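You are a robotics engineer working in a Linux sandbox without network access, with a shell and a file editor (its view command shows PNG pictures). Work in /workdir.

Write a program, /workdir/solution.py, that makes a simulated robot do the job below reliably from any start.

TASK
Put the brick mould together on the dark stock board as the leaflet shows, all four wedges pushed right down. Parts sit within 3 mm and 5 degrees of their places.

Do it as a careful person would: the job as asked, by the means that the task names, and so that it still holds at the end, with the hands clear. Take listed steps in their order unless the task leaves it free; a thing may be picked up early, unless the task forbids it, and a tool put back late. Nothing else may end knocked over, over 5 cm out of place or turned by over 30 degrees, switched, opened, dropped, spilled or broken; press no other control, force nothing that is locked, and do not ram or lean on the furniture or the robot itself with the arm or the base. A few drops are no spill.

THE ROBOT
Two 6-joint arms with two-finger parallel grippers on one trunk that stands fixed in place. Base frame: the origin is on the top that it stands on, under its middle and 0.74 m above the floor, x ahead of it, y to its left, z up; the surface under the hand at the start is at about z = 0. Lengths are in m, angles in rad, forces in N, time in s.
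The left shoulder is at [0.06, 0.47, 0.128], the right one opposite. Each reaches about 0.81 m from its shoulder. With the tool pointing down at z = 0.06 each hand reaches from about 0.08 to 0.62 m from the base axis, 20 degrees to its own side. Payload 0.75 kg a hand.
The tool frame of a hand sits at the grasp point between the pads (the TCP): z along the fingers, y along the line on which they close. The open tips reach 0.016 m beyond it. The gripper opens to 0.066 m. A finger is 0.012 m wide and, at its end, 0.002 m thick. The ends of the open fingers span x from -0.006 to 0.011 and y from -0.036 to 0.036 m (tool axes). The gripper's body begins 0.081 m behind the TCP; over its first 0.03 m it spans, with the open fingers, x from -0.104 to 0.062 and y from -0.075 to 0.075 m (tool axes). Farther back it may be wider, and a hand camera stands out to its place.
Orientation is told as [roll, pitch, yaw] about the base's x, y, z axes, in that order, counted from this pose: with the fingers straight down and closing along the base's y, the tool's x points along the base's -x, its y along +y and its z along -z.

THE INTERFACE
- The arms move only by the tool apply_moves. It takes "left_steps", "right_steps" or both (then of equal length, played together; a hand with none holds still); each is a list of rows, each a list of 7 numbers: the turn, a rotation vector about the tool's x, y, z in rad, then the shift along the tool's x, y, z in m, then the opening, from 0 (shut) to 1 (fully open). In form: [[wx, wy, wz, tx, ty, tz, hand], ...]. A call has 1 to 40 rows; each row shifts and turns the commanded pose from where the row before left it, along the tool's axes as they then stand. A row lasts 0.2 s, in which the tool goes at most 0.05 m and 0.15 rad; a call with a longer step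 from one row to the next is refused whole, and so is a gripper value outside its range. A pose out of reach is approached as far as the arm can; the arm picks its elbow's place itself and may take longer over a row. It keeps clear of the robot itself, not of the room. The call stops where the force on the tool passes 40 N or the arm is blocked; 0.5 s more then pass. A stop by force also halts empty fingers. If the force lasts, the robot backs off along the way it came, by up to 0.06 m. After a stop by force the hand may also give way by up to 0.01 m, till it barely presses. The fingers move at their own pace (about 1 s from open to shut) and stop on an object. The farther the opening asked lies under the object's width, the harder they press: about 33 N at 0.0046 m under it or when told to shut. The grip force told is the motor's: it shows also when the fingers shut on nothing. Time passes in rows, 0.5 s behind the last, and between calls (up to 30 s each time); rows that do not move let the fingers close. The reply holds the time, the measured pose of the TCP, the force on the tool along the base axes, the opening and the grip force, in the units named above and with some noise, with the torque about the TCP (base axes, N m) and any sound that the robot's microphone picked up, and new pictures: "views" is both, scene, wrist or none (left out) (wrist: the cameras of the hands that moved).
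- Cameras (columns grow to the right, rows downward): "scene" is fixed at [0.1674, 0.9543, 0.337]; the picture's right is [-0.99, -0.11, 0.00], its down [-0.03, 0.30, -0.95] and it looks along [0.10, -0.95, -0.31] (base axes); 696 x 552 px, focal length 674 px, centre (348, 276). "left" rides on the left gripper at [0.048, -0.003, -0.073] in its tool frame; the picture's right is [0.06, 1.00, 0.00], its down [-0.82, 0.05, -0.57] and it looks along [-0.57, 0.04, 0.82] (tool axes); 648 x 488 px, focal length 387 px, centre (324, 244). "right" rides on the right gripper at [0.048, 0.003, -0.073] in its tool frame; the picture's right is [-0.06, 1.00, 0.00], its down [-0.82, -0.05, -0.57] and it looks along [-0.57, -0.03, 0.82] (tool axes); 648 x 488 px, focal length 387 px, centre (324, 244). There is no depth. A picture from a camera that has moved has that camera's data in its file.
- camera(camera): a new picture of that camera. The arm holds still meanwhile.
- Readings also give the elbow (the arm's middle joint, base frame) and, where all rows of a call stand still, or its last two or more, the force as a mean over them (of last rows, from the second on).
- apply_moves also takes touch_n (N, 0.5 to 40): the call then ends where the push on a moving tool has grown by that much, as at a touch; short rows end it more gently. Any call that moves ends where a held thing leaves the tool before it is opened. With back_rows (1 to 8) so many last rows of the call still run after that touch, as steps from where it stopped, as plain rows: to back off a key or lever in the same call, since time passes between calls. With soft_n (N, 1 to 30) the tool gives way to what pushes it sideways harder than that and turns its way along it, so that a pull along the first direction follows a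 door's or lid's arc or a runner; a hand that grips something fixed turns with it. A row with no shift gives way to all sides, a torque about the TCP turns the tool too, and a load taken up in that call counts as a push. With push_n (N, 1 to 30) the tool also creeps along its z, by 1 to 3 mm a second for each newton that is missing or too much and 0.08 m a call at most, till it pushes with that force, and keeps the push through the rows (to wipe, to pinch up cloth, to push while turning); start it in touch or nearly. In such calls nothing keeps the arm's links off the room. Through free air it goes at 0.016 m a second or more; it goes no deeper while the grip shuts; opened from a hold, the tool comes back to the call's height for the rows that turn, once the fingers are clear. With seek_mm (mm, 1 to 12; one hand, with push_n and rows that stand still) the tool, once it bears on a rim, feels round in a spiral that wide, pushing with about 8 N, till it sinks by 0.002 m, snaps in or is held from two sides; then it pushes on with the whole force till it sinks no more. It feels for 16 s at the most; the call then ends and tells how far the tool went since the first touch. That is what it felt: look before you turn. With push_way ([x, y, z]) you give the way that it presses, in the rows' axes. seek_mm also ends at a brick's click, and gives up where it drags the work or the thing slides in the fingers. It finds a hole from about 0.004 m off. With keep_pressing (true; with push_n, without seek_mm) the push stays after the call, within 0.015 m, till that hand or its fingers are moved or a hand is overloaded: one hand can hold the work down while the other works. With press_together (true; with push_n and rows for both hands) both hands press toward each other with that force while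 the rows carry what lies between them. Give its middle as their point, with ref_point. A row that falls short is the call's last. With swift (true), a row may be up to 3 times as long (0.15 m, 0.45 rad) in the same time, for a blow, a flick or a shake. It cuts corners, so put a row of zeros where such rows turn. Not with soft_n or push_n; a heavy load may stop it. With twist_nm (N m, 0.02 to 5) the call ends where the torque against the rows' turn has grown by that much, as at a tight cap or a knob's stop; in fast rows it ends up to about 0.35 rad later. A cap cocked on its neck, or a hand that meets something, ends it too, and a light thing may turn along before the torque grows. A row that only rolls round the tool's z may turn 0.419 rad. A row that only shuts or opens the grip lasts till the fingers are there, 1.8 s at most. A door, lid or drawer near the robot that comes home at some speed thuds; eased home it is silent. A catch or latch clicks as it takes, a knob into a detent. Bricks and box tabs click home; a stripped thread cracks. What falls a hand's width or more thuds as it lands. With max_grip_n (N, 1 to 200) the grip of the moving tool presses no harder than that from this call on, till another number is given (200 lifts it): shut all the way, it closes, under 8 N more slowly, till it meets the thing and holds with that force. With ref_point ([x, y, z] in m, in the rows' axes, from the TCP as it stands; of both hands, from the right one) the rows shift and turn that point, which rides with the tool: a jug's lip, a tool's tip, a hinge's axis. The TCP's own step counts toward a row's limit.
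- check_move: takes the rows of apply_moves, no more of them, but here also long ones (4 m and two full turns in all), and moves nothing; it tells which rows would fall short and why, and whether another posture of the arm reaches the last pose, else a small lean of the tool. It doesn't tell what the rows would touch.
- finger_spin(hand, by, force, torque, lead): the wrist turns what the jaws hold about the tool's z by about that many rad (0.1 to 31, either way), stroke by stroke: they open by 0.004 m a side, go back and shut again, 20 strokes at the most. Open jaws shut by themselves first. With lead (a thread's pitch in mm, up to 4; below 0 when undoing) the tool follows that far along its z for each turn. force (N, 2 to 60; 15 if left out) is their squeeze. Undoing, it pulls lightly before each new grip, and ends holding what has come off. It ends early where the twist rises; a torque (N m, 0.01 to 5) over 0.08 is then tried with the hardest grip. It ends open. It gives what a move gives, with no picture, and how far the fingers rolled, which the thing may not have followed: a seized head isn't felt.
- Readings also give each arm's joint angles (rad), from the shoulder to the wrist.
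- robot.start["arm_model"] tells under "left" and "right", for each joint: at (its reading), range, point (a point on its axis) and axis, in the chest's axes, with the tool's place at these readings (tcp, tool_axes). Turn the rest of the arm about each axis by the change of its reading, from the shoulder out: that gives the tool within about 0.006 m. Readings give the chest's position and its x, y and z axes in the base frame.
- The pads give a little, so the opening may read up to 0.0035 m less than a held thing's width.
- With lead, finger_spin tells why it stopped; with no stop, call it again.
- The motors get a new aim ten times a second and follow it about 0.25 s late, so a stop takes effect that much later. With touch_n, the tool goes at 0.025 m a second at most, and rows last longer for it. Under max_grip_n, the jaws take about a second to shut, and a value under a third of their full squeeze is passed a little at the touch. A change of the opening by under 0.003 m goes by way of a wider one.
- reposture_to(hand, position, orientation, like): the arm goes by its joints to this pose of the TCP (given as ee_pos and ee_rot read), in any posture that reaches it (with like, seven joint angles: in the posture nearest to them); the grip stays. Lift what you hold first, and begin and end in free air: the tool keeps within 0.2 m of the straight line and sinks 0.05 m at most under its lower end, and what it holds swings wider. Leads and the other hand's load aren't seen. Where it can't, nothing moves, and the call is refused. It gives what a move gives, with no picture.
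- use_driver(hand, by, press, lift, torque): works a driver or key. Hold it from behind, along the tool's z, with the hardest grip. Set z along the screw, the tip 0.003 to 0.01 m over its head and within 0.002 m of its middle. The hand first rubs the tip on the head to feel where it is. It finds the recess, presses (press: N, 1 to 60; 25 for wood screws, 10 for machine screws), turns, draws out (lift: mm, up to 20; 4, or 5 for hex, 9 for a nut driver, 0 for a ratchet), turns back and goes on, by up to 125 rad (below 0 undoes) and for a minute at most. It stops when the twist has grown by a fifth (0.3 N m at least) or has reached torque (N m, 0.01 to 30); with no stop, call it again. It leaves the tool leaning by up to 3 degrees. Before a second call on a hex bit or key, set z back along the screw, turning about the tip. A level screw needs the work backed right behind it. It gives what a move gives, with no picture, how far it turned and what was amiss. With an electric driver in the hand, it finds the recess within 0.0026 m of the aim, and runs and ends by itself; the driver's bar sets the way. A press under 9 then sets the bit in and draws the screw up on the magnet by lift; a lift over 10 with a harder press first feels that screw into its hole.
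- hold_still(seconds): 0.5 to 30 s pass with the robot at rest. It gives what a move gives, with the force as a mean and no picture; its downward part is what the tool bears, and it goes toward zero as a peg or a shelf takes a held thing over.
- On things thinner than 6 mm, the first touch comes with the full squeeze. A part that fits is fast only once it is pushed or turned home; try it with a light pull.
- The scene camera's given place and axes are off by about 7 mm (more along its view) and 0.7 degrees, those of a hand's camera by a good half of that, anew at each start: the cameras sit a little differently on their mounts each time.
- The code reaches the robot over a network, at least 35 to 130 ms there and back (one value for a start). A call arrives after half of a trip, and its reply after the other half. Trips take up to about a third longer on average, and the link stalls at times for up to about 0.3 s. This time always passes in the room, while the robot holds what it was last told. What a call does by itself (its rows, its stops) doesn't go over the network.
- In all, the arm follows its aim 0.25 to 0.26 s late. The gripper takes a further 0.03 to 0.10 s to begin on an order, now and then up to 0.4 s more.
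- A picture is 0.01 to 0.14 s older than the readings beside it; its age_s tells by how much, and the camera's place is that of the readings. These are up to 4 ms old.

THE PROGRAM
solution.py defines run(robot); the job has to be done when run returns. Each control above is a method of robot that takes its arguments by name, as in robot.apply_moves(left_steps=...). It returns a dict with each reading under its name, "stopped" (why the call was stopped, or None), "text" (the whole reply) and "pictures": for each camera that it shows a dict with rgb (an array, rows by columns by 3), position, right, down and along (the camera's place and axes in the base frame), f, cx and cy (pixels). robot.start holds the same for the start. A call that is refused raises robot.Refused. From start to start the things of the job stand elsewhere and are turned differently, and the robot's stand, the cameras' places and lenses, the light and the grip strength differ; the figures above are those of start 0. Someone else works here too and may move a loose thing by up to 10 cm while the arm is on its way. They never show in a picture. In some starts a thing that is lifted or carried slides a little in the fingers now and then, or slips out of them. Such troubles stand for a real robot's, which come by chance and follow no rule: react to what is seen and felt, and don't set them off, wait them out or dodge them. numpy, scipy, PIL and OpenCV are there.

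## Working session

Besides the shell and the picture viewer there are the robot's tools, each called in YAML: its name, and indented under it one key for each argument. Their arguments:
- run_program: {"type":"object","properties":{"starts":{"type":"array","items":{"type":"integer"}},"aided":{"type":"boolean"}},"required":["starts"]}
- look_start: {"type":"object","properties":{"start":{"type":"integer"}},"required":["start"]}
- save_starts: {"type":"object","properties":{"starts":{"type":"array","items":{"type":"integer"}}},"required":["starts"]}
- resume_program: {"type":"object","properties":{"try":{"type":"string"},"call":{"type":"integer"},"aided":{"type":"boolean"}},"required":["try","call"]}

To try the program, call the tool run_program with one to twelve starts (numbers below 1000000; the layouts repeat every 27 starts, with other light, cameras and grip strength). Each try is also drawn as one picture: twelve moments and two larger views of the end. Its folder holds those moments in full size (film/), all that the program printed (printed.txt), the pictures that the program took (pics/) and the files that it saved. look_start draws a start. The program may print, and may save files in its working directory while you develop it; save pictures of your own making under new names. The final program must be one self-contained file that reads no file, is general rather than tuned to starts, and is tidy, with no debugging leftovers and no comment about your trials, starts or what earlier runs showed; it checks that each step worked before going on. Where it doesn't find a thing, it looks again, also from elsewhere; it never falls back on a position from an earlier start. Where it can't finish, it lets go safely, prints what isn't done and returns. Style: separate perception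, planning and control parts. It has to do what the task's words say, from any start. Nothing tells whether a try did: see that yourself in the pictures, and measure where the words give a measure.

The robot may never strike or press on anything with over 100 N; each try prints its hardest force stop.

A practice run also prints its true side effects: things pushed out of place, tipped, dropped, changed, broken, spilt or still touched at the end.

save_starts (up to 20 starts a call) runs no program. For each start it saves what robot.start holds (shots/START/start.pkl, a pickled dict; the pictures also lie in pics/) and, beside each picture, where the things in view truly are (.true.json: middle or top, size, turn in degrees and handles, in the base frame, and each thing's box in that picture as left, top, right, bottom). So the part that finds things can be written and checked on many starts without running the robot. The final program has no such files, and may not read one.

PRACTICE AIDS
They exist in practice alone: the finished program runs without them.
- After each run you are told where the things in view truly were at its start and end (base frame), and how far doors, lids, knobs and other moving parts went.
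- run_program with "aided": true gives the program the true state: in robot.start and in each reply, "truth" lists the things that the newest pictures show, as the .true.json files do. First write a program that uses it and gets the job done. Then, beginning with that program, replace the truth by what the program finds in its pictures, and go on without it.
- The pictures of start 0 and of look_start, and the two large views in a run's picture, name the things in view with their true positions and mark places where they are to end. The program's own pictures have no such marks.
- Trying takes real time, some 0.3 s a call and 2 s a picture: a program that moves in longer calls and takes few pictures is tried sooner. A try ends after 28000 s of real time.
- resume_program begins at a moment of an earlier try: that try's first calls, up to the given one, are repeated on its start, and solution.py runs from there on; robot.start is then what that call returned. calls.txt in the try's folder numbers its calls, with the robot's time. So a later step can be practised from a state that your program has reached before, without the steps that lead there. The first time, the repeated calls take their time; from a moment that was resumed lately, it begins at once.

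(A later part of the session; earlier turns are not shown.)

```bash
cd /workdir; sed -n 520,1020p solution.py
```

```text
class View(Pinhole):
    """A hand camera's picture, placed by the posture in which it was taken."""

    def __init__(self, shot):
        super().__init__(shot.picture, shot.calibration.mount)
        self.calibration, self.q, self.slop = shot.calibration, shot.q, shot.calibration.slop.copy()
        self.nominal_focal = self.focal
        self.rgb = shot.picture["rgb"].astype(np.float32)
        self.hidden = np.zeros(self.rgb.shape[:2], np.uint8)
        self.hidden[[0, 1, -2, -1]] = self.hidden[:, [0, 1, -2, -1]] = 1
        self.hidden[int(0.91 * len(self.hidden)):] = 1
        self.hide(finger_hulls(shot.gap) + on_fingers(FINGER_CARRIAGE, shot.gap), 9)
        self.place()
        self.hide(shot.other_arm, 3)

    def place(self):
        values = self.calibration.values
        self.tool = nudged(self.calibration.model(self.q, values), self.slop)
        self.frame = self.tool @ self.calibration.mount
        self.focal = self.nominal_focal * (1 + values[-1])

    def outline(self, points):
        """The convex outline of the points in the picture; empty if they are behind the camera."""
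        pixels, depth = self.project(points)
        pixels = np.clip(pixels[depth > 0.002], -2e4, 2e4).astype(np.int32)
        return cv2.convexHull(pixels) if len(pixels) >= 3 else ()

    def hide(self, hulls, rim):
        for outline in filter(len, map(self.outline, hulls)):
            cv2.fillConvexPoly(self.hidden, outline, 1)
            cv2.polylines(self.hidden, [outline], True, 1, rim)

    def shows(self, pixels):
        height, width = self.hidden.shape
        return self.hidden[np.clip(pixels[..., 1] + 0.5, 0, height - 1).astype(int),
                           np.clip(pixels[..., 0] + 0.5, 0, width - 1).astype(int)] == 0

    def colours(self, rgb):
        return colour_shares(chroma(rgb) - self.calibration.colour_cast)

    def colour_maps(self):
        """Each colour's share in each pixel, at half size."""
        return self.colours(cv2.resize(self.rgb, None, fx=0.5, fy=0.5, interpolation=cv2.INTER_AREA))

    def cast(self, things, pixels):
        """What each pixel should show: depth, (thing, solid, face), colour and surface normal."""
        rays, eye = self.rays(pixels), self.frame[:3, 3]
        depth = eye[2] / np.maximum(-rays[:, 2], 1e-3) + MM
        owners, colours = np.full((len(rays), 3), -1), np.full(len(rays), TABLE)
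        normals = np.tile(UP, (len(rays), 1))
        for index, thing in enumerate(things):
            axes = thing.pose[:3, :3]
            far, solid, face = thing.shape.cast((eye - thing.pose[:3, 3]) @ axes, rays @ axes)
            met = np.nonzero(far < depth)[0]
            depth[met], colours[met] = far[met], thing.shape.colours[solid[met]]
            owners[met] = np.c_[np.full(len(met), index), solid[met], face[met]]
            normals[met] = thing.shape.planes[solid[met], face[met], :3] @ axes.T
        return depth, owners, colours, normals


class Edges:
    """Points on the edges of the wanted things that a view should show among all the things."""

    def __init__(self, view, things, wanted):
        points, ways, steps, owners = (np.concatenate(part) for part in zip(
            *[self._facing(view, thing, things.index(thing)) for thing in wanted]))
        pixels, depth = view.project(points)
        normals, length = view.normals(points, ways)
        flanks = np.vstack([pixels - 1.3 * normals, pixels + 1.3 * normals])
        far, met, colours, facing = (part.reshape(2, len(points), *part.shape[1:])
                                     for part in view.cast(things, flanks))
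        own = (met[..., :2] == owners[:, :2]).all(2) & (met[..., 2:] == owners[:, 2:]).any(2)
        spots = view.frame[:3, 3] + view.rays(flanks).reshape(2, -1, 3) * far[..., None]
        joined = np.abs(((spots - points) * facing).sum(2)) < 0.1 * MM
        seamless = joined.all(0) & ((facing[0] * facing[1]).sum(1) > 0.9) & (colours[0] == colours[1])
        keep = (own.any(0) & (joined | (far > depth - 0.1 * MM)).all(0) & ~seamless
                & (colours != VAGUE).all(0) & (length > 0.25))
        self.view, self.points, self.pixels = view, points[keep], pixels[keep]
        self.normals, self.depth, self.colours = normals[keep], depth[keep], colours[:, keep]
        self.thing = owners[keep, 0]
        self.lengths = np.clip((length * steps * view.focal / depth)[keep] / 4, 0.3, 3)

    @staticmethod
    def _facing(view, thing, index):
        shape = thing.shape
        points = moved(thing.pose, shape.edge_points)
        pixels, depth = view.project(points)
        eye = moved(inverse(thing.pose), view.frame[:3, 3])
        faces = shape.planes[shape.edge_owners[:, :1], shape.edge_owners[:, 1:]]
        keep = (depth > 0.02) & view.shows(pixels) & (faces @ np.r_[eye, 1] > 0).any(1)
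        return (points[keep], shape.edge_ways[keep] @ thing.pose[:3, :3].T, shape.edge_steps[keep],
                np.c_[np.full(keep.sum(), index), shape.edge_owners[keep]])

    def search(self, reach):
        """How far along its normal each edge lies in the picture, and how sure that is."""
        if not len(self.points):
            return np.zeros((2, 0))
        fine = 2 if reach <= 4 else 1
        flank = int(2.5 * fine)
        offsets = np.arange(-reach * fine - flank, reach * fine + flank + 1) / fine
        lines = across(self.view.rgb, self.pixels, self.normals, offsets)
        change = np.roll(lines, -fine, 1) - np.roll(lines, fine, 1)
        tint = change - change.mean(2, keepdims=True)
        slopes = np.sqrt((change ** 2 + 6 * tint ** 2).sum(2))
        contrasts = np.minimum(slopes / np.sqrt(lines.mean(2) + 20), 4)
        shown = self.view.shows(self.pixels[:, None] + offsets[:, None] * self.normals[:, None])
        rows, shares = np.arange(len(lines)), self.view.colours(lines) + 0.03
        shares[GREY] += 0.5 * shares[TABLE]  # steel mirrors the green room
        before, after = (shares[colour, rows] * shown for colour in self.colours)
        middle = slice(flank, -flank)
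        peaks = ((slopes >= np.roll(slopes, 1, 1)) & (slopes > np.roll(slopes, -1, 1)))[:, middle]
        scores = (peaks * contrasts[:, middle] * before[:, :-2 * flank] * after[:, 2 * flank:]
                  * np.exp(-0.5 * (offsets[middle] / reach) ** 2))
        sure = np.clip((scores.max(1) - 0.5) / 1.5, 0, 1)
        return peak_offsets(slopes, scores.argmax(1) + flank, offsets), sure

    def trust(self, reach):
        """The wider the search, the sooner are creases, and then wooden outlines, mistaken."""
        crease = self.colours[0] == self.colours[1]
        common = self.colours.max(0) <= WOOD
        return (self.lengths * np.where(crease, 0.5 if reach <= 4 else 0.1, 1)
                * np.where(common & (reach > 12), 0.1, 1))


class Thing:
    def __init__(self, kind, frame, shape=None):
        self.kind, self.shape, self.pose = kind, shape or SHAPES[kind], frame

    @property
    def centre(self):
        return moved(self.pose, (self.shape.low + self.shape.high) / 2)

    @property
    def corners(self):
        return moved(self.pose, self.shape.corners)

    @property
    def outline(self):
        return moved(self.pose, self.shape.outline)

    def distance(self, points, far=0.06):
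        return self.shape.distance(moved(inverse(self.pose), points), far)


def spreads(shift, turn):
    """Six spreads from millimetres and degrees, each one number or three."""
    return np.r_[np.broadcast_to(shift, 3) * MM, np.radians(np.broadcast_to(turn, 3))]


STANDING = spreads((15, 15, 0.1), (0.05, 0.05, 15))
TUMBLED = spreads((15, 15, 5), (6, 6, 15))
STEADY_ARM = spreads(0.8, 0.15)


class Unknown:
    """A thing whose pose may differ from the present one by these spreads about a pivot.

    The pivot is the thing's middle with the base's axes or, if the thing is carried by the hand
    whose view is given, the point between the pads with the tool's axes.
    """

    def __init__(self, thing, spread, carrier=None):
        self.thing, self.spread, self.carrier, self.step = thing, spread, carrier, np.zeros(6)
        self.anchor = pose(PAD if carrier else thing.centre)
        self.offset = inverse(self.pivot) @ thing.pose

    @property
    def pivot(self):
        return nudged(self.carrier.tool @ self.anchor if self.carrier else self.anchor, self.step)

    def place(self):
        self.thing.pose = self.pivot @ self.offset


def fit(views, things, unknowns, reaches, landmarks=(), slop=None, calibrate=False):
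    """Moves the unknown things, and the cameras by their slop, till the edges match the pictures.

    The search for each edge narrows through the reaches, in pixels. Landmarks stay where they are.
    """
    calibrations = list(dict.fromkeys(view.calibration for view in views)) if calibrate else []
    blocks = ([(unknown, unknown.step, 0, unknown.spread) for unknown in unknowns]
              + [(view, view.slop, view.slop.copy(), slop) for view in views if slop is not None]
              + [(calibration, calibration.values, 0, calibration.SPREAD) for calibration in calibrations])
    ends = np.cumsum([len(values) for _, values, _, _ in blocks])
    columns = {owner: slice(end - len(values), end) for (owner, values, _, _), end in zip(blocks, ends)}
    wanted = [unknown.thing for unknown in unknowns] + list(landmarks)
    for reach in reaches:
        rows = [fit_rows(Edges(view, things, wanted), things, unknowns, columns, ends[-1], reach)
                for view in views]
        step = robust_step(*(np.concatenate(part) for part in zip(*rows)),
                           np.concatenate([values - mean for _, values, mean, _ in blocks]),
                           np.concatenate([spread for _, _, _, spread in blocks]))
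        for owner, values, _, _ in blocks:
            values += step[columns[owner]]
        for moving in (*views, *unknowns):
            moving.place()


def fit_rows(edges, things, unknowns, columns, width, reach):
    """One view's share of a fit: slopes, misses, weights and the scale of a tolerable miss."""
    view = edges.view
    misses, sure = edges.search(reach)
    gradients = view.gradients(edges.points, edges.normals)
    slopes = np.zeros((len(misses), width))
    by_tool = -levers(view.tool, edges.points, gradients)
    if view in columns:
        slopes[:, columns[view]] = by_tool
    if view.calibration in columns:
        by_value = by_tool @ view.calibration.slopes(view.q)
        by_value[:, -1] = ((edges.pixels - view.centre) * edges.normals).sum(1)
        slopes[:, columns[view.calibration]] = by_value
    for unknown in unknowns:
        own = edges.thing == things.index(unknown.thing)
        slopes[own, columns[unknown]] = levers(unknown.pivot, edges.points[own], gradients[own])
        if unknown.carrier in columns:
            slopes[own, columns[unknown.carrier]] += levers(
                unknown.carrier.tool, edges.points[own], gradients[own])
    scales = np.maximum(np.hypot(0.7, 0.25 * MM * view.focal / edges.depth), reach / 2.5)
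    found = sure > 0
    weights = sure * edges.trust(reach) / scales ** 2
    return slopes[found], misses[found], weights[found], scales[found]


def support(views, things, thing):
    """The share of a thing's edges that the pictures bear out, and how many should be visible."""
    borne = total = 0.0
    for view in views:
        edges = Edges(view, things, [thing])
        misses, sure = edges.search(3)
        near = np.abs(misses) < np.hypot(1.2, 0.5 * MM * view.focal / edges.depth)
        borne += (np.minimum(2 * sure, 1) * near) @ edges.trust(9)
        total += edges.trust(9).sum()
    return borne / (total + 3), total


CELL = 5 * MM


class Template:
    """Points that show a resting thing's colours from above, and points beside it that do not."""

    def __init__(self, kind, rest, swing, stride=1):
        self.kind, self.rest = kind, rest
        shape, corners = SHAPES[kind], moved(rest, SHAPES[kind].corners)
        reach = np.linalg.norm(corners[:, :2], axis=1).max()
        self.yaws = np.linspace(-swing, swing, int(2 * swing * reach / (1.2 * CELL * stride)) + 1)
        ticks = np.arange(-reach - 4 * CELL * stride, reach + 4 * CELL * stride, CELL * stride)
        spots = np.array([(x, y, 0) for x in ticks - ticks.mean() for y in ticks - ticks.mean()])
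        eye = UP * 50
        depth, solid, _ = shape.cast(moved(inverse(rest), eye), (spots - eye) @ rest[:3, :3])
        on = np.isfinite(depth)
        tops = eye + (spots[on] - eye) * depth[on, None]
        colours = np.minimum(shape.colours[solid[on]], YELLOW)
        under = shape.solid_distances(moved(inverse(rest), tops - 13 * MM * UP))
        solid_under = under.min(1) < 0
        self.points = np.vstack([tops - MM * UP, tops[solid_under] - 13 * MM * UP])
        self.colours = np.r_[colours, np.minimum(shape.colours[under.argmin(1)[solid_under]], YELLOW)]
        gaps, nearest = cKDTree(tops[:, :2]).query(spots[:, :2])
        ring = (gaps > 1.9 * CELL * stride) & (gaps < 3.1 * CELL * stride)
        self.ring = np.c_[spots[ring, :2], tops[nearest[ring], 2] - MM]
        self.ring_colours = colours[nearest[ring]]
        self.core = np.linalg.norm(self.points[:, :2], axis=1) < 1.7 * CELL * stride


class Evidence:
    """For each colour and each cell of a box on the table, how well the views agree on it."""

    def __init__(self, views, low, high, cell=CELL):
        self.low, self.cell, self.values = np.array([*low, 0]), cell, None
        self.size = np.ceil((np.array(high) - self.low) / cell).astype(int) + 1
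        points = self.low + np.indices(self.size).reshape(3, -1).T * cell
        self.sightings = {}
        for view in views:
            pixels, depth = view.project(points)
            seen = (depth > 0.04) & view.shows(pixels)
            column, row = ((pixels + 0.5) / 2 * seen[:, None]).astype(np.int32).T
            weights = seen * (0.5 / np.maximum(depth, 0.5)) ** 3
            self.sightings[view] = (row * view.colour_maps.shape[2] + column, weights.astype(np.float32)[:, None])

    def weigh(self, things):
        """Works out the values, leaving aside the colours that these known things account for."""
        total, count = np.float32(0.3 * np.log(0.1)), np.float32(0.3)
        for view, (pixels, weights) in self.sightings.items():
            shares = view.colour_maps.copy()
            for thing in things:
                outline = view.outline(thing.corners)
                for colour in set(thing.shape.colours) - {VAGUE} if len(outline) else ():
                    cv2.fillConvexPoly(shares[colour], outline // 2, 0)
            logs = np.log(0.04 + 0.71 * shares + 0.25 * (1 - shares[TABLE])).reshape(6, -1).T.copy()
            total, count = total + logs.take(pixels, axis=0) * weights, count + weights
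        self.values = np.exp(total / count)
        return self

    def _mean(self, places, points, colours, yaw):
        sample = slice(None, None, len(points) // 150 | 1)
        steps = (points[sample] @ rotation((0, 0, yaw)).T / self.cell).round().astype(int)
        steps[:, 2] = steps[:, 2].clip(0, self.size[2] - 1)
        strides = np.array([self.size[1] * self.size[2], self.size[2], 1]) * 6
        indices = (places @ strides[:2])[:, None] + steps @ strides + colours[sample]
        return self.values.take(indices, mode="clip").mean(1)

    def candidates(self, template, count):
        """The likeliest poses of a template, each with its score."""
        everywhere = np.indices(self.size[:2]).reshape(2, -1).T
        core = self._mean(everywhere, template.points[template.core], template.colours[template.core], 0)
        places = everywhere[np.argsort(-core)[:1500]]
        scores = np.array([self._mean(places, template.points, template.colours, yaw)
                           - self._mean(places, template.ring, template.ring_colours, yaw)
                           for yaw in template.yaws])
        best, spots, found = scores.max(0), self.low[:2] + places * self.cell, []
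        while len(found) < count and best.max() > 0.15:
            k = best.argmax()
            yaw = template.yaws[scores[:, k].argmax()]
            found.append((best[k], flat_pose(*spots[k], 0, yaw) @ template.rest))
            best[np.linalg.norm(spots - spots[k], axis=1) < 0.025] = 0
        return found


UPRIGHT = np.eye(4)
LYING_WEDGE = pose((-0.05, 0, 2.8 * MM), rotation((0, np.pi / 2 - 0.168, 0)))
RESTS = {kind: [UPRIGHT] + [LYING_WEDGE] * (kind == "wedge") for kind in SHAPES}


@functools.cache
def templates(kind):
    if kind in ("board", "leaflet"):
        return [Template(kind, UPRIGHT, 0.35 * (kind == "leaflet"), stride=2)]
    if kind == "wedge":
        return [Template(kind, UPRIGHT, 0), Template(kind, LYING_WEDGE, np.pi)]
    return [Template(kind, UPRIGHT, np.pi / 2)]


def best_views(views, thing, count):
    """The views that show the most of a thing, the near ones counting for more."""
    def merit(view):
        pixels, depth = view.project(thing.outline)
        return (view.shows(pixels) & (depth > 0.02)).mean() / max(depth.mean(), 0.05)
    return sorted((view for view in views if merit(view) > 0.3), key=merit, reverse=True)[:count]


def look_alikes(kind, frame):
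    """A pose, and those that are easily mistaken for it."""
    if kind == "side":
        return [frame @ flat_pose(x, 0, 0, turn) for x in (0, -0.015, 0.015) for turn in (0, np.pi)]
    return [frame] + [frame @ flat_pose(0, 0, 0, np.pi / 4)] * bool(kind == "wedge" and tilt_of(frame) < 1)


def settle(views, things, kind, starts, reaches=(8, 5, 3)):
    """The best fit of a thing from these rough poses: how well the pictures bear it out, and the thing."""
    seeing, results = best_views(views, Thing(kind, starts[0]), 6), []
    for thing in (Thing(kind, start) for start in starts if seeing):
        fit(seeing, things + [thing], [Unknown(thing, leeway(thing, things))], reaches)
        results.append((support(seeing, things + [thing], thing)[0], thing))
    return max(results, key=lambda result: result[0], default=(0, Thing(kind, starts[0])))


def overlaps(thing, things):
    inner = thing.outline + 0.25 * (thing.centre - thing.outline)
    return any((other.shape.solid_distances(moved(inverse(other.pose), inner)).min(1) < 0).mean() > 0.3
               or other.kind == thing.kind and np.linalg.norm(other.centre - thing.centre) < 0.015
               for other in things if (thing.kind, other.kind) != ("wedge", "holder"))


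def nearest_rest(thing):
    """The way of resting on the table that is most like the thing's present pose."""
    turned = [rest @ flat_pose(0, 0, 0, k * np.pi / 2) for rest in RESTS[thing.kind]
              for k in range(4 if tilt_of(rest) > 1 else 1)]
    return max(turned, key=lambda rest: rest[2, :3] @ thing.pose[2, :3])


def leeway(thing, things):
    """How a resting thing's pose may be off. Wedges and yokes may lean on their neighbours."""
    leaning = thing.kind in ("wedge", "yoke") and any(
        other.distance(thing.outline) < 3 * MM for other in things if other is not thing)
    askew = np.abs(nearest_rest(thing)[2] - thing.pose[2]) > (0.02, 0.02, 0.02, 2 * MM)
    return TUMBLED if leaning or askew.any() else STANDING


def find(views, evidence, things, kind, count, least):
    """Up to so many more things of a kind that the pictures bear out by at least this share."""
    evidence.weigh(things)
    options = [option for template in templates(kind) for option in evidence.candidates(template, count + 3)]
    found = []
    for _, frame in sorted(options, key=lambda option: -option[0]):
        if len(found) < count and not overlaps(Thing(kind, frame), things + found):
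            share, thing = settle(views, things + found, kind, look_alikes(kind, frame),
                                  (20, 12, 6, 3) if kind == "leaflet" else (8, 5, 3))
            if share > least and not overlaps(thing, things + found):
                found.append(thing)
    return found


STOCK = {"side": 2, "end": 2, "holder": 2, "yoke": 2, "frog": 1, "wedge": 4}
BOLTED = spreads((30, 30, 0.1), 0.01)
UNTOUCHED = spreads((1.5, 1.5, 0.1), (0.05, 0.05, 1))
GUIDED = spreads((0.7, 0.7, 0.2), (0.5, 0.5, 0.4))
GRIPPED = spreads((3, 0.4, 3), (1.5, 4, 1))
SLID = spreads((10, 0.5, 10), (2, 15, 1.5))
LET_GO = spreads(2.5, 2.5)
MOVED_ARM = spreads(1.5, 0.35)


class Scene:
    """What stands on the table. Placed maps (kind, number of the place) to the part that is there."""

    def __init__(self, shoulders):
        self.fixtures = [Thing("pole", np.eye(4))] + [Thing("foot", pose((x, y, 0))) for x, y, _ in shoulders]
        self.board, self.leaflets, self.loose, self.placed, self.lost = None, [], [], {}, []

    @property
    def things(self):
        return self.fixtures + [self.board] * bool(self.board) + self.leaflets + self.movables

    @property
    def movables(self):
        return self.loose + list(self.placed.values())

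    @property
    def left_to_do(self):
        return [kind for kind in PARTS for _ in self.free_places(kind)]

    def loose_ones(self, kind):
        return [thing for thing in self.loose if thing.kind == kind]

    def without(self, *things):
        return [thing for thing in self.things if thing not in things]

    def foreseen(self, kind):
        """The scene as it will be when the turn of this kind of part has come."""
        earlier, later = list(itertools.takewhile(lambda other: other != kind, PARTS)), copy.copy(self)
        later.loose = [thing for thing in self.loose if thing.kind not in earlier]
        later.placed = self.placed | {place: Thing(other, self.design(place))
                                      for other in earlier for place in self.free_places(other)}
        return later

    def missing(self, kind):
        return STOCK[kind] - sum(thing.kind == kind for thing in self.movables)

    def free_places(self, kind):
        return [(kind, number) for number in range(PARTS[kind].count) if (kind, number) not in self.placed]

    def design(self, place):
        return self.board.pose @ design_places(place[0])[place[1]]

    def seat(self, place):
        """Where a part has to go, given where the parts that take it have come to lie."""
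        kind, number = place
        design = self.design(place)
        if kind == "wedge" and ("yoke", number // 2) in self.placed:
            yoke = self.placed["yoke", number // 2].pose
            hole = min(moved(yoke, np.array([(79.55, 0, 34), (-79.55, 0, 34)]) * MM),
                       key=lambda point: np.linalg.norm(point - design[:3, 3]))
            return flat_pose(*hole[:2], design[2, 3], wrapped(yaw_of(yoke), np.pi))
        if kind in ("end", "yoke") and not self.free_places("side"):
            along = moved(inverse(self.board.pose), design[:3, 3])[1]
            far, near = (moved(self.placed["side", k].pose, np.array([sign * along, 0, 0.08]))
                         for k, sign in enumerate((1, -1)))
            return flat_pose(*(far + near)[:2] / 2, design[2, 3], np.arctan2(*(far - near)[1::-1]))
        return design

    def accept(self, thing):
        """Counts a loose part as placed if it sits right in a free place. Tells whether it does."""
        for place in self.free_places(thing.kind) if thing.kind in PARTS else ():
            seat = nearest_seat(thing.kind, self.seat(place), thing.pose)
            step = np.abs(difference(seat, thing.pose))
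            if sideways_miss(thing, seat) < 4 * MM and step[2] < 3.5 * MM and step[3:].max() < 0.07:
                thing.pose = flat_pose(*thing.pose[:2, 3], seat[2, 3], yaw_of(thing.pose))
                self.loose.remove(thing)
                self.placed[place] = thing
                return True
        return False

    def forget(self, things):
        self.lost += [thing for thing in things if thing.kind in PARTS]
        self.loose = [thing for thing in self.loose if thing not in things]
        self.placed = {place: thing for place, thing in self.placed.items() if thing not in things}

    def room(self, points):
        """How far the points keep from the walls that may stand beside and behind the table."""
        x, y = (points[:, :2] - self.board.pose[:2, 3]).T
        return min(0.43 - x.max(), 0.74 - np.abs(y).max())


def find_board(views, scene):
    """Finds the board and calibrates the arms on it. Tells whether both cameras bear it out."""
    evidence = Evidence(views, (0.1, -0.45), (0.6, 0.45, 0.04), 2 * CELL)
    calibrations = list(dict.fromkeys(view.calibration for view in views))
    for _, frame in evidence.weigh([]).candidates(templates("board")[0], 3):
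        board = Thing("board", frame)
        for calibration in calibrations:
            calibration.values[:] = 0
        for view in views:
            view.slop[:] = 0
            view.place()
        groups = [best_views([view for view in views if view.calibration is calibration], board, 4)
                  for calibration in calibrations]
        if all(groups):
            fit(sum(groups, []), [board], [Unknown(board, BOLTED)], (40, 30, 20, 14, 8, 5, 3),
                slop=STEADY_ARM, calibrate=True)
```

```bash
cd /workdir; sed -n 1020,1480p solution.py
```

```text
                slop=STEADY_ARM, calibrate=True)
            for view in views:
                view.place()
            if all(support(group, [board], board)[0] > 0.5 for group in groups):
                scene.board = board
                return True
    return False


def find_leaflet(views, scene):
    evidence = Evidence(views, (0.42, -0.55), (0.86, 0.55, 0.27), 2 * CELL)
    scene.leaflets = find(views, evidence, scene.fixtures + [scene.board], "leaflet", 1, 0.08) or scene.leaflets


def find_missing(views, scene, low, high, least):
    """Looks for whatever is missing between two corners of the table."""
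    if any(map(scene.missing, STOCK)):
        evidence = Evidence(views, low, (*high, 0.085))
        for kind in filter(scene.missing, STOCK):
            scene.loose += find(views, evidence, scene.things, kind, scene.missing(kind), least)


def find_dropped(views, scene, chance):
    """Looks for each lost part about where it would have come down, however it may lie there."""
    for lost in reversed(scene.lost):
        if scene.missing(lost.kind):
            below = raised(lost.pose, -room_below(scene, lost))
            seats = [nearest_seat(lost.kind, scene.seat(place), below) for place in scene.free_places(lost.kind)]
            starts = [below] + [seat for seat in seats if np.linalg.norm((seat - below)[:2, 3]) < 0.05]
            starts += [nudged(below, chance.normal(size=6) * spreads(15, 12)) for _ in range(16)]
            share, thing = settle(views, scene.things, lost.kind, starts, (24, 16, 10, 6, 4, 3))
            if share > 0.55 and not overlaps(thing, scene.things):
                scene.loose.append(thing)
    scene.lost = [lost for lost in scene.lost if scene.missing(lost.kind)][-4:]


def borne_out(views, scene, thing, least):
    """Whether a thing is where it is thought to be. A placed part gets the benefit of the doubt."""
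    share, visible = support(best_views(views, thing, 6), scene.things, thing)
    return share > least or thing not in scene.loose and (share > 0.15 or visible < 50)


def take_stock(views, scene, chance):
    """Brings the scene and the arms' calibration in line with views of the whole table."""
    find_leaflet(views, scene)
    for least, reaches in ((0.25, (8, 5, 3)), (0.5, (3, 2))):
        scene.forget([thing for thing in scene.movables if not borne_out(views, scene, thing, least)])
        find_missing(views, scene, (-0.02, -0.72), (0.72, 0.72), least)
        unknowns = ([Unknown(thing, leeway(thing, scene.things)) for thing in scene.loose]
                    + [Unknown(thing, GUIDED) for thing in scene.placed.values()])
        fit(views, scene.things, unknowns + [Unknown(scene.board, BOLTED)] * (not scene.placed), reaches,
            [scene.board] * bool(scene.placed), STEADY_ARM, calibrate=True)
    find_dropped(views, scene, chance)
    for side in scene.loose_ones("side"):
        side.pose = settle(views, scene.without(side), "side", look_alikes("side", side.pose))[1].pose
    for thing in list(scene.loose):
        scene.accept(thing)


def register(views, scene, slop, reaches, focus, spread, carried=False):
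    """Fits the cameras to all that they show, and the thing in focus with more leeway.

    A carried thing is in the hand of the first view. Returns the share of its edges that is borne out.
    """
    others = [thing for thing in scene.movables if thing is not focus and best_views(views, thing, 1)]
    unknowns = [Unknown(thing, UNTOUCHED if thing in scene.loose else GUIDED) for thing in others]
    fit(views, scene.things, unknowns + [Unknown(focus, spread, views[0] if carried else None)], reaches,
        [scene.board], slop)
    for view in views:
        view.calibration.slop = view.slop
    return support(views, scene.things, focus)[0]


def find_in_hand(shots, scene, thing, slop, reaches):
    """Fits the held thing, more widely if it has slid. Returns the views if they bear it out."""
    expected, best = thing.pose, (0.4, [], thing.pose)
    for spread, searches in ((GRIPPED, reaches), (SLID, (60, 40, 25, 15, 8, 4, 3))):
        views, thing.pose = [View(shot) for shot in shots], expected
        share = register(views, scene, slop, searches, thing, spread, carried=True)
        best = max(best, (share, views, thing.pose), key=lambda option: option[0])
        if share > 0.7:
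            break
    _, views, thing.pose = best
    for view in views:
        view.calibration.slop = view.slop
    return views


def in_plain_view(view, things, thing):
    pixels, depth = view.project(thing.outline + 0.2 * (thing.centre - thing.outline))
    met = view.cast(things, pixels)[1][:, 0] == things.index(thing)
    return (met & view.shows(pixels) & (depth > 0.02) & (depth < 0.35)).mean() > 0.5


def strays(view, scene):
    """The loose things that ought to be in plain view but are not."""
    return [thing for thing in scene.loose if in_plain_view(view, scene.things, thing)
            and support([view], scene.things, thing)[0] < 0.2]


# ======================================================================================
# Planning: clearance, routes, grips, and what to move where
# ======================================================================================

BONE_RADIUS = 0.06
LOOKING_DISTANCE = 0.08
CLEAR_SIGHT = np.array([-0.44, 0, 0.9])  # from the camera past the fingertips, in the tool's axes
FOOT_GUARD = 0.15  # nearer than this to its own foot's axis, the robot may stop a hand's knuckles
EASY, AWKWARD = 4, 6
cost_of = operator.itemgetter(0)


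def clearance(scene, arm, postures, gap, obstacles, load=None):
    """The least distance of the arm, its hand and its load (a shape and a grip) from the obstacles."""
    tools = [arm.calibration.tool(q) for q in postures]
    bodies = [(hand_shape(round(gap / MM)), tools)]
    if load:
        bodies.append((load[0], [tool @ load[1] for tool in tools]))
    spikes = np.vstack([thing.corners for thing in obstacles])
    bones = [arm.linkage.bones(q) for q in postures]
    every_bone = np.vstack(bones)
    gaps = [scene.room(every_bone) - BONE_RADIUS]
    gaps += [thing.distance(every_bone, 2 * BONE_RADIUS) - BONE_RADIUS
             for thing in obstacles if thing.kind != "foot"]
    for shape, frames in bodies:
        points = np.vstack([moved(frame, shape.outline) for frame in frames])
        gaps += [points[:, 2].min(), scene.room(points), *(thing.distance(points) for thing in obstacles),
                 shape.distance(np.vstack([moved(inverse(frame), spikes) for frame in frames]))]
    if load:
        own = np.vstack([moved(inverse(frame), points[:7]) for frame, points in zip(bodies[1][1], bones)])
        gaps.append(load[0].distance(own, 2 * BONE_RADIUS) - BONE_RADIUS)
    return min(gaps)


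def joint_path(arm, corners, stride):
    """Postures along straight lines in joint space, starting and ending gently.

    From one to the next the tool goes about a stride at most, or turns by three times as much.
    """
    fine = np.vstack([corners[:1]] + [np.linspace(a, b, 7)[1:] for a, b in zip(corners, corners[1:])])
    tools = [arm.linkage.tool(q) for q in fine]
    steps = np.array([difference(a, b) for a, b in zip(tools, tools[1:])])
    lengths = np.maximum(np.linalg.norm(steps[:, :3], axis=1), np.linalg.norm(steps[:, 3:], axis=1) / 3.3)
    marks = np.r_[0, np.cumsum(np.maximum(lengths, np.abs(np.diff(fine, axis=0)).max(1) / 5) + 1e-9)]
    count = int(marks[-1] / stride) + 4
    paces = np.minimum(np.minimum(np.arange(count) + 0.7, np.arange(count)[::-1] + 0.5) / 3, 1)
    stops = np.cumsum(paces) / paces.sum() * marks[-1]
    return list(np.array([np.interp(stops, marks, joint) for joint in fine.T]).T)


def level_turn(linkage, start, goal, share):
    """The tool's axes part of the way between two postures, turning so that a load stays level."""
    first, last = linkage.tool(start), linkage.tool(goal)
    rough = goal[0] - start[0] - goal[5] + start[5]
    turn = rough + wrapped(np.arctan2(*last[1::-1, 1]) - np.arctan2(*first[1::-1, 1]) - rough)
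    return (flat_pose(0, 0, 0, share * turn) @ blend(first, flat_pose(0, 0, 0, -turn) @ last, share))[:3, :3]


def detour(linkage, start, goal, shift, turning, level):
    """The corners of a way whose middle is shifted, and which turns between two shares of its length."""
    corners = [start]
    for share, bulge in ((0.12, 0.8), (0.3, 1), (0.5, 1), (0.7, 1), (0.88, 0.8)):
        turned = np.interp(share, turning, (0, 1))
        tool = linkage.tool(start + (goal - start) * np.r_[[share] * 5, turned])
        axes = level_turn(linkage, start, goal, turned) if level else tool[:3, :3]
        corners.append(linkage.joints(pose(tool[:3, 3] + bulge * shift, axes)))
    return np.array(corners + [goal])


def plan_route(scene, arm, start, goal, gap, obstacles, load=None):
    """The corners of a way through joint space that keeps clear of the obstacles, or None."""
    ends = clearance(scene, arm, [start, goal], gap, obstacles, load)
    wanted, chance = min(0.022, ends - 2 * MM), np.random.default_rng(0)
    best, tried = (np.clip(ends - 4 * MM, 0, 6 * MM), None), 0
    for attempt in range(400):
        boldness = min(attempt / 60, 1)
        shift = np.r_[chance.normal(size=2) * 0.07 * boldness, chance.random() * 0.14 * boldness ** 0.4]
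        turning = (0, 1) + chance.random(2) * (0.45, -0.45) * boldness
        corners = detour(arm.linkage, start, goal, shift, turning, level=load and (attempt < 30 or attempt % 3))
        if min(map(arm.linkage.slack, corners[1:-1])) > 0 and np.abs(np.diff(corners, axis=0)).max() < np.pi:
            free = clearance(scene, arm, joint_path(arm, corners, 0.025), gap, obstacles, load)
            best, tried = max(best, (free, corners), key=lambda option: option[0]), tried + 1
            if best[1] is not None and best[0] >= wanted - max(0, tried - 25) * 0.3 * MM or tried > 90:
                break
    return best[1]


def plan_lookout(scene, arm, point, obstacles):
    """A posture in which the arm's camera sees a point aslant from the arm's own side, or None."""
    inwards = -np.sign(arm.linkage.shoulder[1])
    for swing, distance in itertools.product((0.45, -0.45, 0), (0.3, 0.35, 0.4, 0.46)):
        tool = tool_pose(point, pitch=-0.45, yaw=inwards * (np.pi / 2 - swing))
        q = arm.calibration.joints(tool @ pose(-distance * CLEAR_SIGHT - arm.calibration.mount[:3, 3]))
        if arm.linkage.slack(q) > 0.1 and clearance(scene, arm, [q], FULL_GAP, obstacles) > 0.04:
            return q
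    return None


def reachable_above(arm, rise):
    """The pose straight above the tool that is within reach and nearest to lying so much higher."""
    tools = [raised(arm.tool, part) for part in np.linspace(rise, 0, 8)]
    return next((tool for tool in tools if arm.linkage.slack(arm.calibration.joints(tool)) > -0.03), arm.tool)


def room_below(scene, thing):
    """How far a thing can sink before it meets the table or another thing."""
    drops = np.arange(0, thing.outline[:, 2].min(), 2 * MM)
    return next((drop for drop in drops if any(other.distance(thing.outline - UP * drop) < 0
                                               for other in scene.without(thing))), max(drops, default=0))


@functools.cache
def grips(kind, offset):
    """The ways to hold a part so far from its middle: its pose in the tool's axes, and the hand's lean."""
    part, options = PARTS[kind], []
    for lean in np.radians([k for k in range(-80, 81, 5) if k % 10 == 0 or 20 < abs(k) < 50]):
        for turn in np.arange(0, 2 * np.pi, np.pi / max(2, part.symmetry) * 2):
            height = part.grip_height + 3 * MM * abs(np.sin(lean)) * (kind == "frog")
            grip = pose(PAD) @ inverse(tool_pose((offset, 0, height), pitch=lean, yaw=turn))
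            outline = moved(grip, SHAPES[kind].outline)
            if hand_shape(FULL_GAP / MM).solid_distances(outline)[:, -len(BODY_HULLS):].min() > 4 * MM:
                options.append((grip, abs(lean)))
    return options


def holds(arms, kind, offset=0):
    """Each arm and grip for a kind of part, as (cost, arm, grip), the likeliest first."""
    return sorted(((4 * lean ** 2 + sum(failed is grip for failed in arm.failed_grips), arm, grip)
                   for grip, lean in grips(kind, offset) for arm in arms), key=cost_of)


def between_pads(measured, planned):
    """A grip as the closing pads leave it: of its departure from the plan, the part in their plane."""
    slip = difference(pose(PAD), measured @ inverse(planned) @ pose(PAD))
    return nudged(pose(PAD), slip * (1, 0, 1, 0, 1, 0)) @ pose(-PAD) @ planned


def visit_cost(scene, arm, tool, height, gap, obstacles):
    """How awkward a tool pose is, with the ways straight up and straight back; inf if impossible."""
    tools = ([raised(tool, rise) for rise in (0, 7 * MM, height / 2, height)]
             + [backed(tool, LOOKING_DISTANCE * share) for share in (0.5, 1)])
    postures = [arm.calibration.joints(each) for each in tools]
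    slack = min(map(arm.linkage.slack, postures))
    cramp = max(0, FOOT_GUARD - np.hypot(*(moved(tool, KNUCKLES) - arm.linkage.shoulder).T[:2]).min())
    if slack < 0.03 or np.ptp([q[5] for q in postures]) > 1 or cramp > 0.015 or arm.is_barred(tool):
        return np.inf
    around = clearance(scene, arm, postures[1:], gap, obstacles)
    if around < 2 * MM or clearance(scene, arm, postures[:1], gap, obstacles) < 0.5 * MM:
        return np.inf
    stretch = max(0, 0.65 - min(q[2] for q in postures))
    squeeze = max(0, 9 * MM - around)
    return 0.25 / slack + (stretch / 0.08) ** 2 + (squeeze / (2 * MM)) ** 2 + (cramp / (5 * MM)) ** 2


def lift_height(thing):
    return max(0.105 - thing.outline[:, 2].min(), 0.04)


def pick_cost(scene, arm, thing, grip, obstacles):
    return visit_cost(scene, arm, thing.pose @ inverse(grip), lift_height(thing),
                      PARTS[thing.kind].opening, obstacles)


def turned_seats(kind, seat):
    symmetry = PARTS[kind].symmetry
    return [nudged(seat, (0, 0, 0, 0, 0, 2 * np.pi * k / symmetry)) for k in range(symmetry)]


def nearest_seat(kind, seat, frame):
    return min(turned_seats(kind, seat), key=lambda turned: abs(wrapped(yaw_of(turned) - yaw_of(frame))))


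def best_seat(scene, arm, place, grip, obstacles, roll=0):
    """The cost and the pose of the easiest way round to put a part in, coming from this tool roll."""
    part, options = PARTS[place[0]], []
    for seat in turned_seats(place[0], scene.seat(place)):
        tool = seat @ inverse(grip)
        turn = abs(arm.calibration.joints(tool)[5] - roll)
        options.append((0.05 * turn ** 2 + visit_cost(scene, arm, tool, part.hover, part.width + 0.014, obstacles),
                        seat))
    return min(options, key=cost_of)


def height_over(thing, seat):
    return thing.pose[2, 3] - seat[2, 3]


def sideways_miss(thing, seat):
    """How far the lower corners of a part are from lying over their places."""
    lower = thing.shape.corners[thing.shape.corners[:, 2] < 5 * MM]
    return np.linalg.norm((moved(thing.pose, lower) - moved(seat, lower))[:, :2], axis=1).max()


# The place is one of the mould's, or None if the thing is only to be set down at the goal or dragged there.
Transfer = collections.namedtuple("Transfer", "cost arm thing grip goal place dragged", defaults=[None] * 6)
NO_TRANSFER = Transfer(np.inf)


def best_transfers(scene, arms, thing, obstacles):
    """For each free place, the easiest way to take the thing there."""
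    places = scene.free_places(thing.kind)
    best = [NO_TRANSFER] * len(places)
    for cost, arm, grip in holds(arms, thing.kind):
        if cost + 0.5 < max(transfer.cost for transfer in best):
            cost += pick_cost(scene, arm, thing, grip, obstacles)
            roll = arm.calibration.joints(thing.pose @ inverse(grip))[5]
            for k, place in enumerate(places):
                if cost < best[k].cost:
                    extra, seat = best_seat(scene, arm, place, grip, obstacles, roll)
                    if cost + extra < best[k].cost:
                        best[k] = Transfer(cost + extra, arm, thing, grip, seat, place)
    return best


def roundabout_cost(scene, arms, thing, place):
    """A guess at the cost of a transfer with a fresh grip on the way; it grows with the reach."""
    nearest = min(arms, key=lambda arm: np.linalg.norm(arm.linkage.shoulder - thing.centre))
    return 40 * np.linalg.norm(scene.design(place)[:3, 3] - nearest.linkage.shoulder)


def plan_transfer(scene, arms, kind, *ignored):
    """The easiest transfer once the loose parts of a kind are shared out among the free places."""
    things, places = scene.loose_ones(kind), scene.free_places(kind)
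    if not things:
        return NO_TRANSFER
    table = [best_transfers(scene, arms, thing, scene.without(thing, *ignored)) for thing in things]
    costs = [[min(transfer.cost, roundabout_cost(scene, arms, thing, place)) for transfer, place in zip(row, places)]
             for row, thing in zip(table, things)]
    return min((table[row][column] for row, column in zip(*linear_sum_assignment(costs))), key=cost_of)


def distance_from_mould(scene, thing):
    return min(Thing(kind, scene.design((kind, number))).distance(thing.outline, 0.2)
               for kind, part in PARTS.items() for number in range(part.count))


def easy_to_take(scene, thing, options, obstacles):
    """The cost of the first of these holds that can take the thing without being awkward, or inf."""
    totals = (cost + pick_cost(scene, arm, thing, grip, obstacles) for cost, arm, grip in options if cost < AWKWARD)
    return next((total for total in totals if total < AWKWARD), np.inf)


def in_the_way(scene, arms, thing):
    """Whether a part lies where the mould is to stand, or where the mould will shut it in."""
    distance, later = distance_from_mould(scene, thing), scene.foreseen(thing.kind)
    return distance < 0.012 or distance < 0.12 and easy_to_take(
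        later, thing, holds(arms, thing.kind), later.without(thing)) == np.inf


def free_spots(scene, thing):
    """Poses in which a thing could rest on the table, well clear of all else, the nearest first.

    The middle of the table is kept free for as long as a side may have to change hands there.
    """
    rest, others = nearest_rest(thing), scene.without(thing)
    reserved = 0.26 * bool(thing.kind != "side" and scene.free_places("side"))
    grid = [np.array((x, y)) for x in np.arange(0.15, 0.56, 0.04) for y in np.arange(-0.6, 0.61, 0.04)
            if abs(y) >= reserved]
    for x, y in sorted(grid, key=lambda spot: np.linalg.norm(spot - thing.centre[:2])):
        if min(other.distance(np.array([(x, y, 0.01)])) for other in others) > 0.05:
            for yaw in np.radians(np.arange(0, 360, 30)):
                spot = Thing(thing.kind, flat_pose(x, y, 0, yaw) @ rest)
                if min(other.distance(spot.outline) for other in others) > 0.04:
                    yield spot


def plan_set_down(scene, arm, thing, grip, onward=None):
    """The cost and the pose of a spot to set a thing down on, where an onward hold can take it."""
    later, roll = scene.foreseen(thing.kind), arm.calibration.joints(thing.pose @ inverse(grip))[5]

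    def cost_at(spot):
        cost = (pick_cost(scene, arm, spot, grip, scene.without(thing))
                + 0.05 * (arm.calibration.joints(spot.pose @ inverse(grip))[5] - roll) ** 2)
        if onward is None or cost == np.inf:
            return cost
        return cost + easy_to_take(later, spot, onward, later.without(thing))

    options = ((cost_at(spot), spot.pose) for spot in free_spots(scene, thing))
    feasible = (option for option in options if cost_of(option) < np.inf)
    return min(itertools.islice(feasible, 12), key=cost_of, default=(np.inf, None))


def plan_relay(scene, arms, thing):
    """A transfer to a spot on the table from which the thing can be taken to a free place."""
    later = scene.foreseen(thing.kind)
    onward = sorted(((cost + min(cost_of(best_seat(later, arm, place, grip, later.without(*later.loose)))
                                 for place in later.free_places(thing.kind)), arm, grip)
                     for cost, arm, grip in holds(arms, thing.kind) if cost < AWKWARD), key=cost_of)
    takes = [(pick_cost(scene, arm, thing, grip, scene.without(thing))
              + cost / 4 + 3 * (np.pi - tilt_of(thing.pose @ inverse(grip))) ** 2, arm, grip)
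             for cost, arm, grip in holds(arms, thing.kind)]
    for cost, arm, grip in sorted((take for take in takes if cost_of(take) < np.inf), key=cost_of)[:4]:
        extra, spot = plan_set_down(scene, arm, thing, grip, onward)
        if extra < np.inf:
            return Transfer(cost + extra, arm, thing, grip, spot)
    return NO_TRANSFER


def free_slides(scene, thing):
    """Straight ways along which a thing can slide over the table into the open, the shortest first."""
    others = scene.without(thing)
    for length, heading in itertools.product((0.04, 0.08, 0.12), np.radians(np.arange(0, 360, 30))):
        shift = rotation(UP * heading) @ (length, 0, 0)
        way = [Thing(thing.kind, shifted(thing.pose, share * shift)) for share in np.linspace(0, 1, 9)]
        gaps = [min(other.distance(spot.outline) for other in others) for spot in way]
        if min(gaps) > min(gaps[0] - MM, 8 * MM) and gaps[-1] > 0.015:
            yield way


def plan_drag(scene, arms, thing):
    """A transfer that takes a long part by its end and drags it to where it is easy to take."""
    end, others = thing.shape.high[0] - 22 * MM, scene.without(thing)
    takes = [(cost + pick_cost(scene, arm, thing, grip, others), arm, grip)
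             for offset in (end, -end) if end > 0 for cost, arm, grip in holds(arms, thing.kind, offset)]
    takes = sorted((take for take in takes if cost_of(take) < np.inf), key=cost_of)[:4]
    for way in free_slides(scene, thing) if takes else ():
        if easy_to_take(scene, way[-1], holds(arms, thing.kind), others) < EASY:
            for cost, arm, grip in takes:
                if all(pick_cost(scene, arm, spot, grip, others) < np.inf for spot in way[2::2]):
                    return Transfer(cost, arm, thing, grip, way[-1].pose, dragged=True)
    return NO_TRANSFER


def candidate_transfers(scene, arms, kind):
    """What might be moved next: what is in the way, a part of this kind, or what hinders that."""
    others = [thing for thing in scene.loose if thing.kind in PARTS and thing.kind != kind]
    yield from (plan_relay(scene, arms, thing) for thing in others if in_the_way(scene, arms, thing))
    direct = plan_transfer(scene, arms, kind)
    if direct.cost > EASY:
        relays = (plan_relay(scene, arms, thing) for thing in scene.loose_ones(kind))
        yield from (relay for relay in relays if relay.cost + 1 < direct.cost)
    yield direct
    yield from (plan_relay(scene, arms, thing) for thing in others if plan_transfer(scene, arms, kind, thing).arm)
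    yield from (plan_drag(scene, arms, thing) for thing in scene.loose_ones(kind))


def can_carry(scene, transfer):
    _, arm, thing, grip, goal, _, _ = transfer
    part = PARTS[thing.kind]
    ends = [arm.calibration.joints(raised(frame @ inverse(grip), height))
            for frame, height in ((thing.pose, lift_height(thing)), (goal, part.hover))]
    return plan_route(scene, arm, *ends, part.width, scene.without(thing), (thing.shape, grip)) is not None


def plan_next(scene, arms, kind):
    """The next transfer. A grip with which the thing cannot be carried is counted as failed."""
    for _ in range(8):
        transfer = next((each for each in candidate_transfers(scene, arms, kind) if each.arm), NO_TRANSFER)
        if not transfer.arm or transfer.dragged or can_carry(scene, transfer):
            break
        transfer.arm.failed_grips += [transfer.grip] * 3
    return transfer


# ======================================================================================
# Control: following paths with soft joints, gripping, taking pictures
# ======================================================================================


class Setback(Exception):
    """A step went wrong in a way that calls for a fresh look."""
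```

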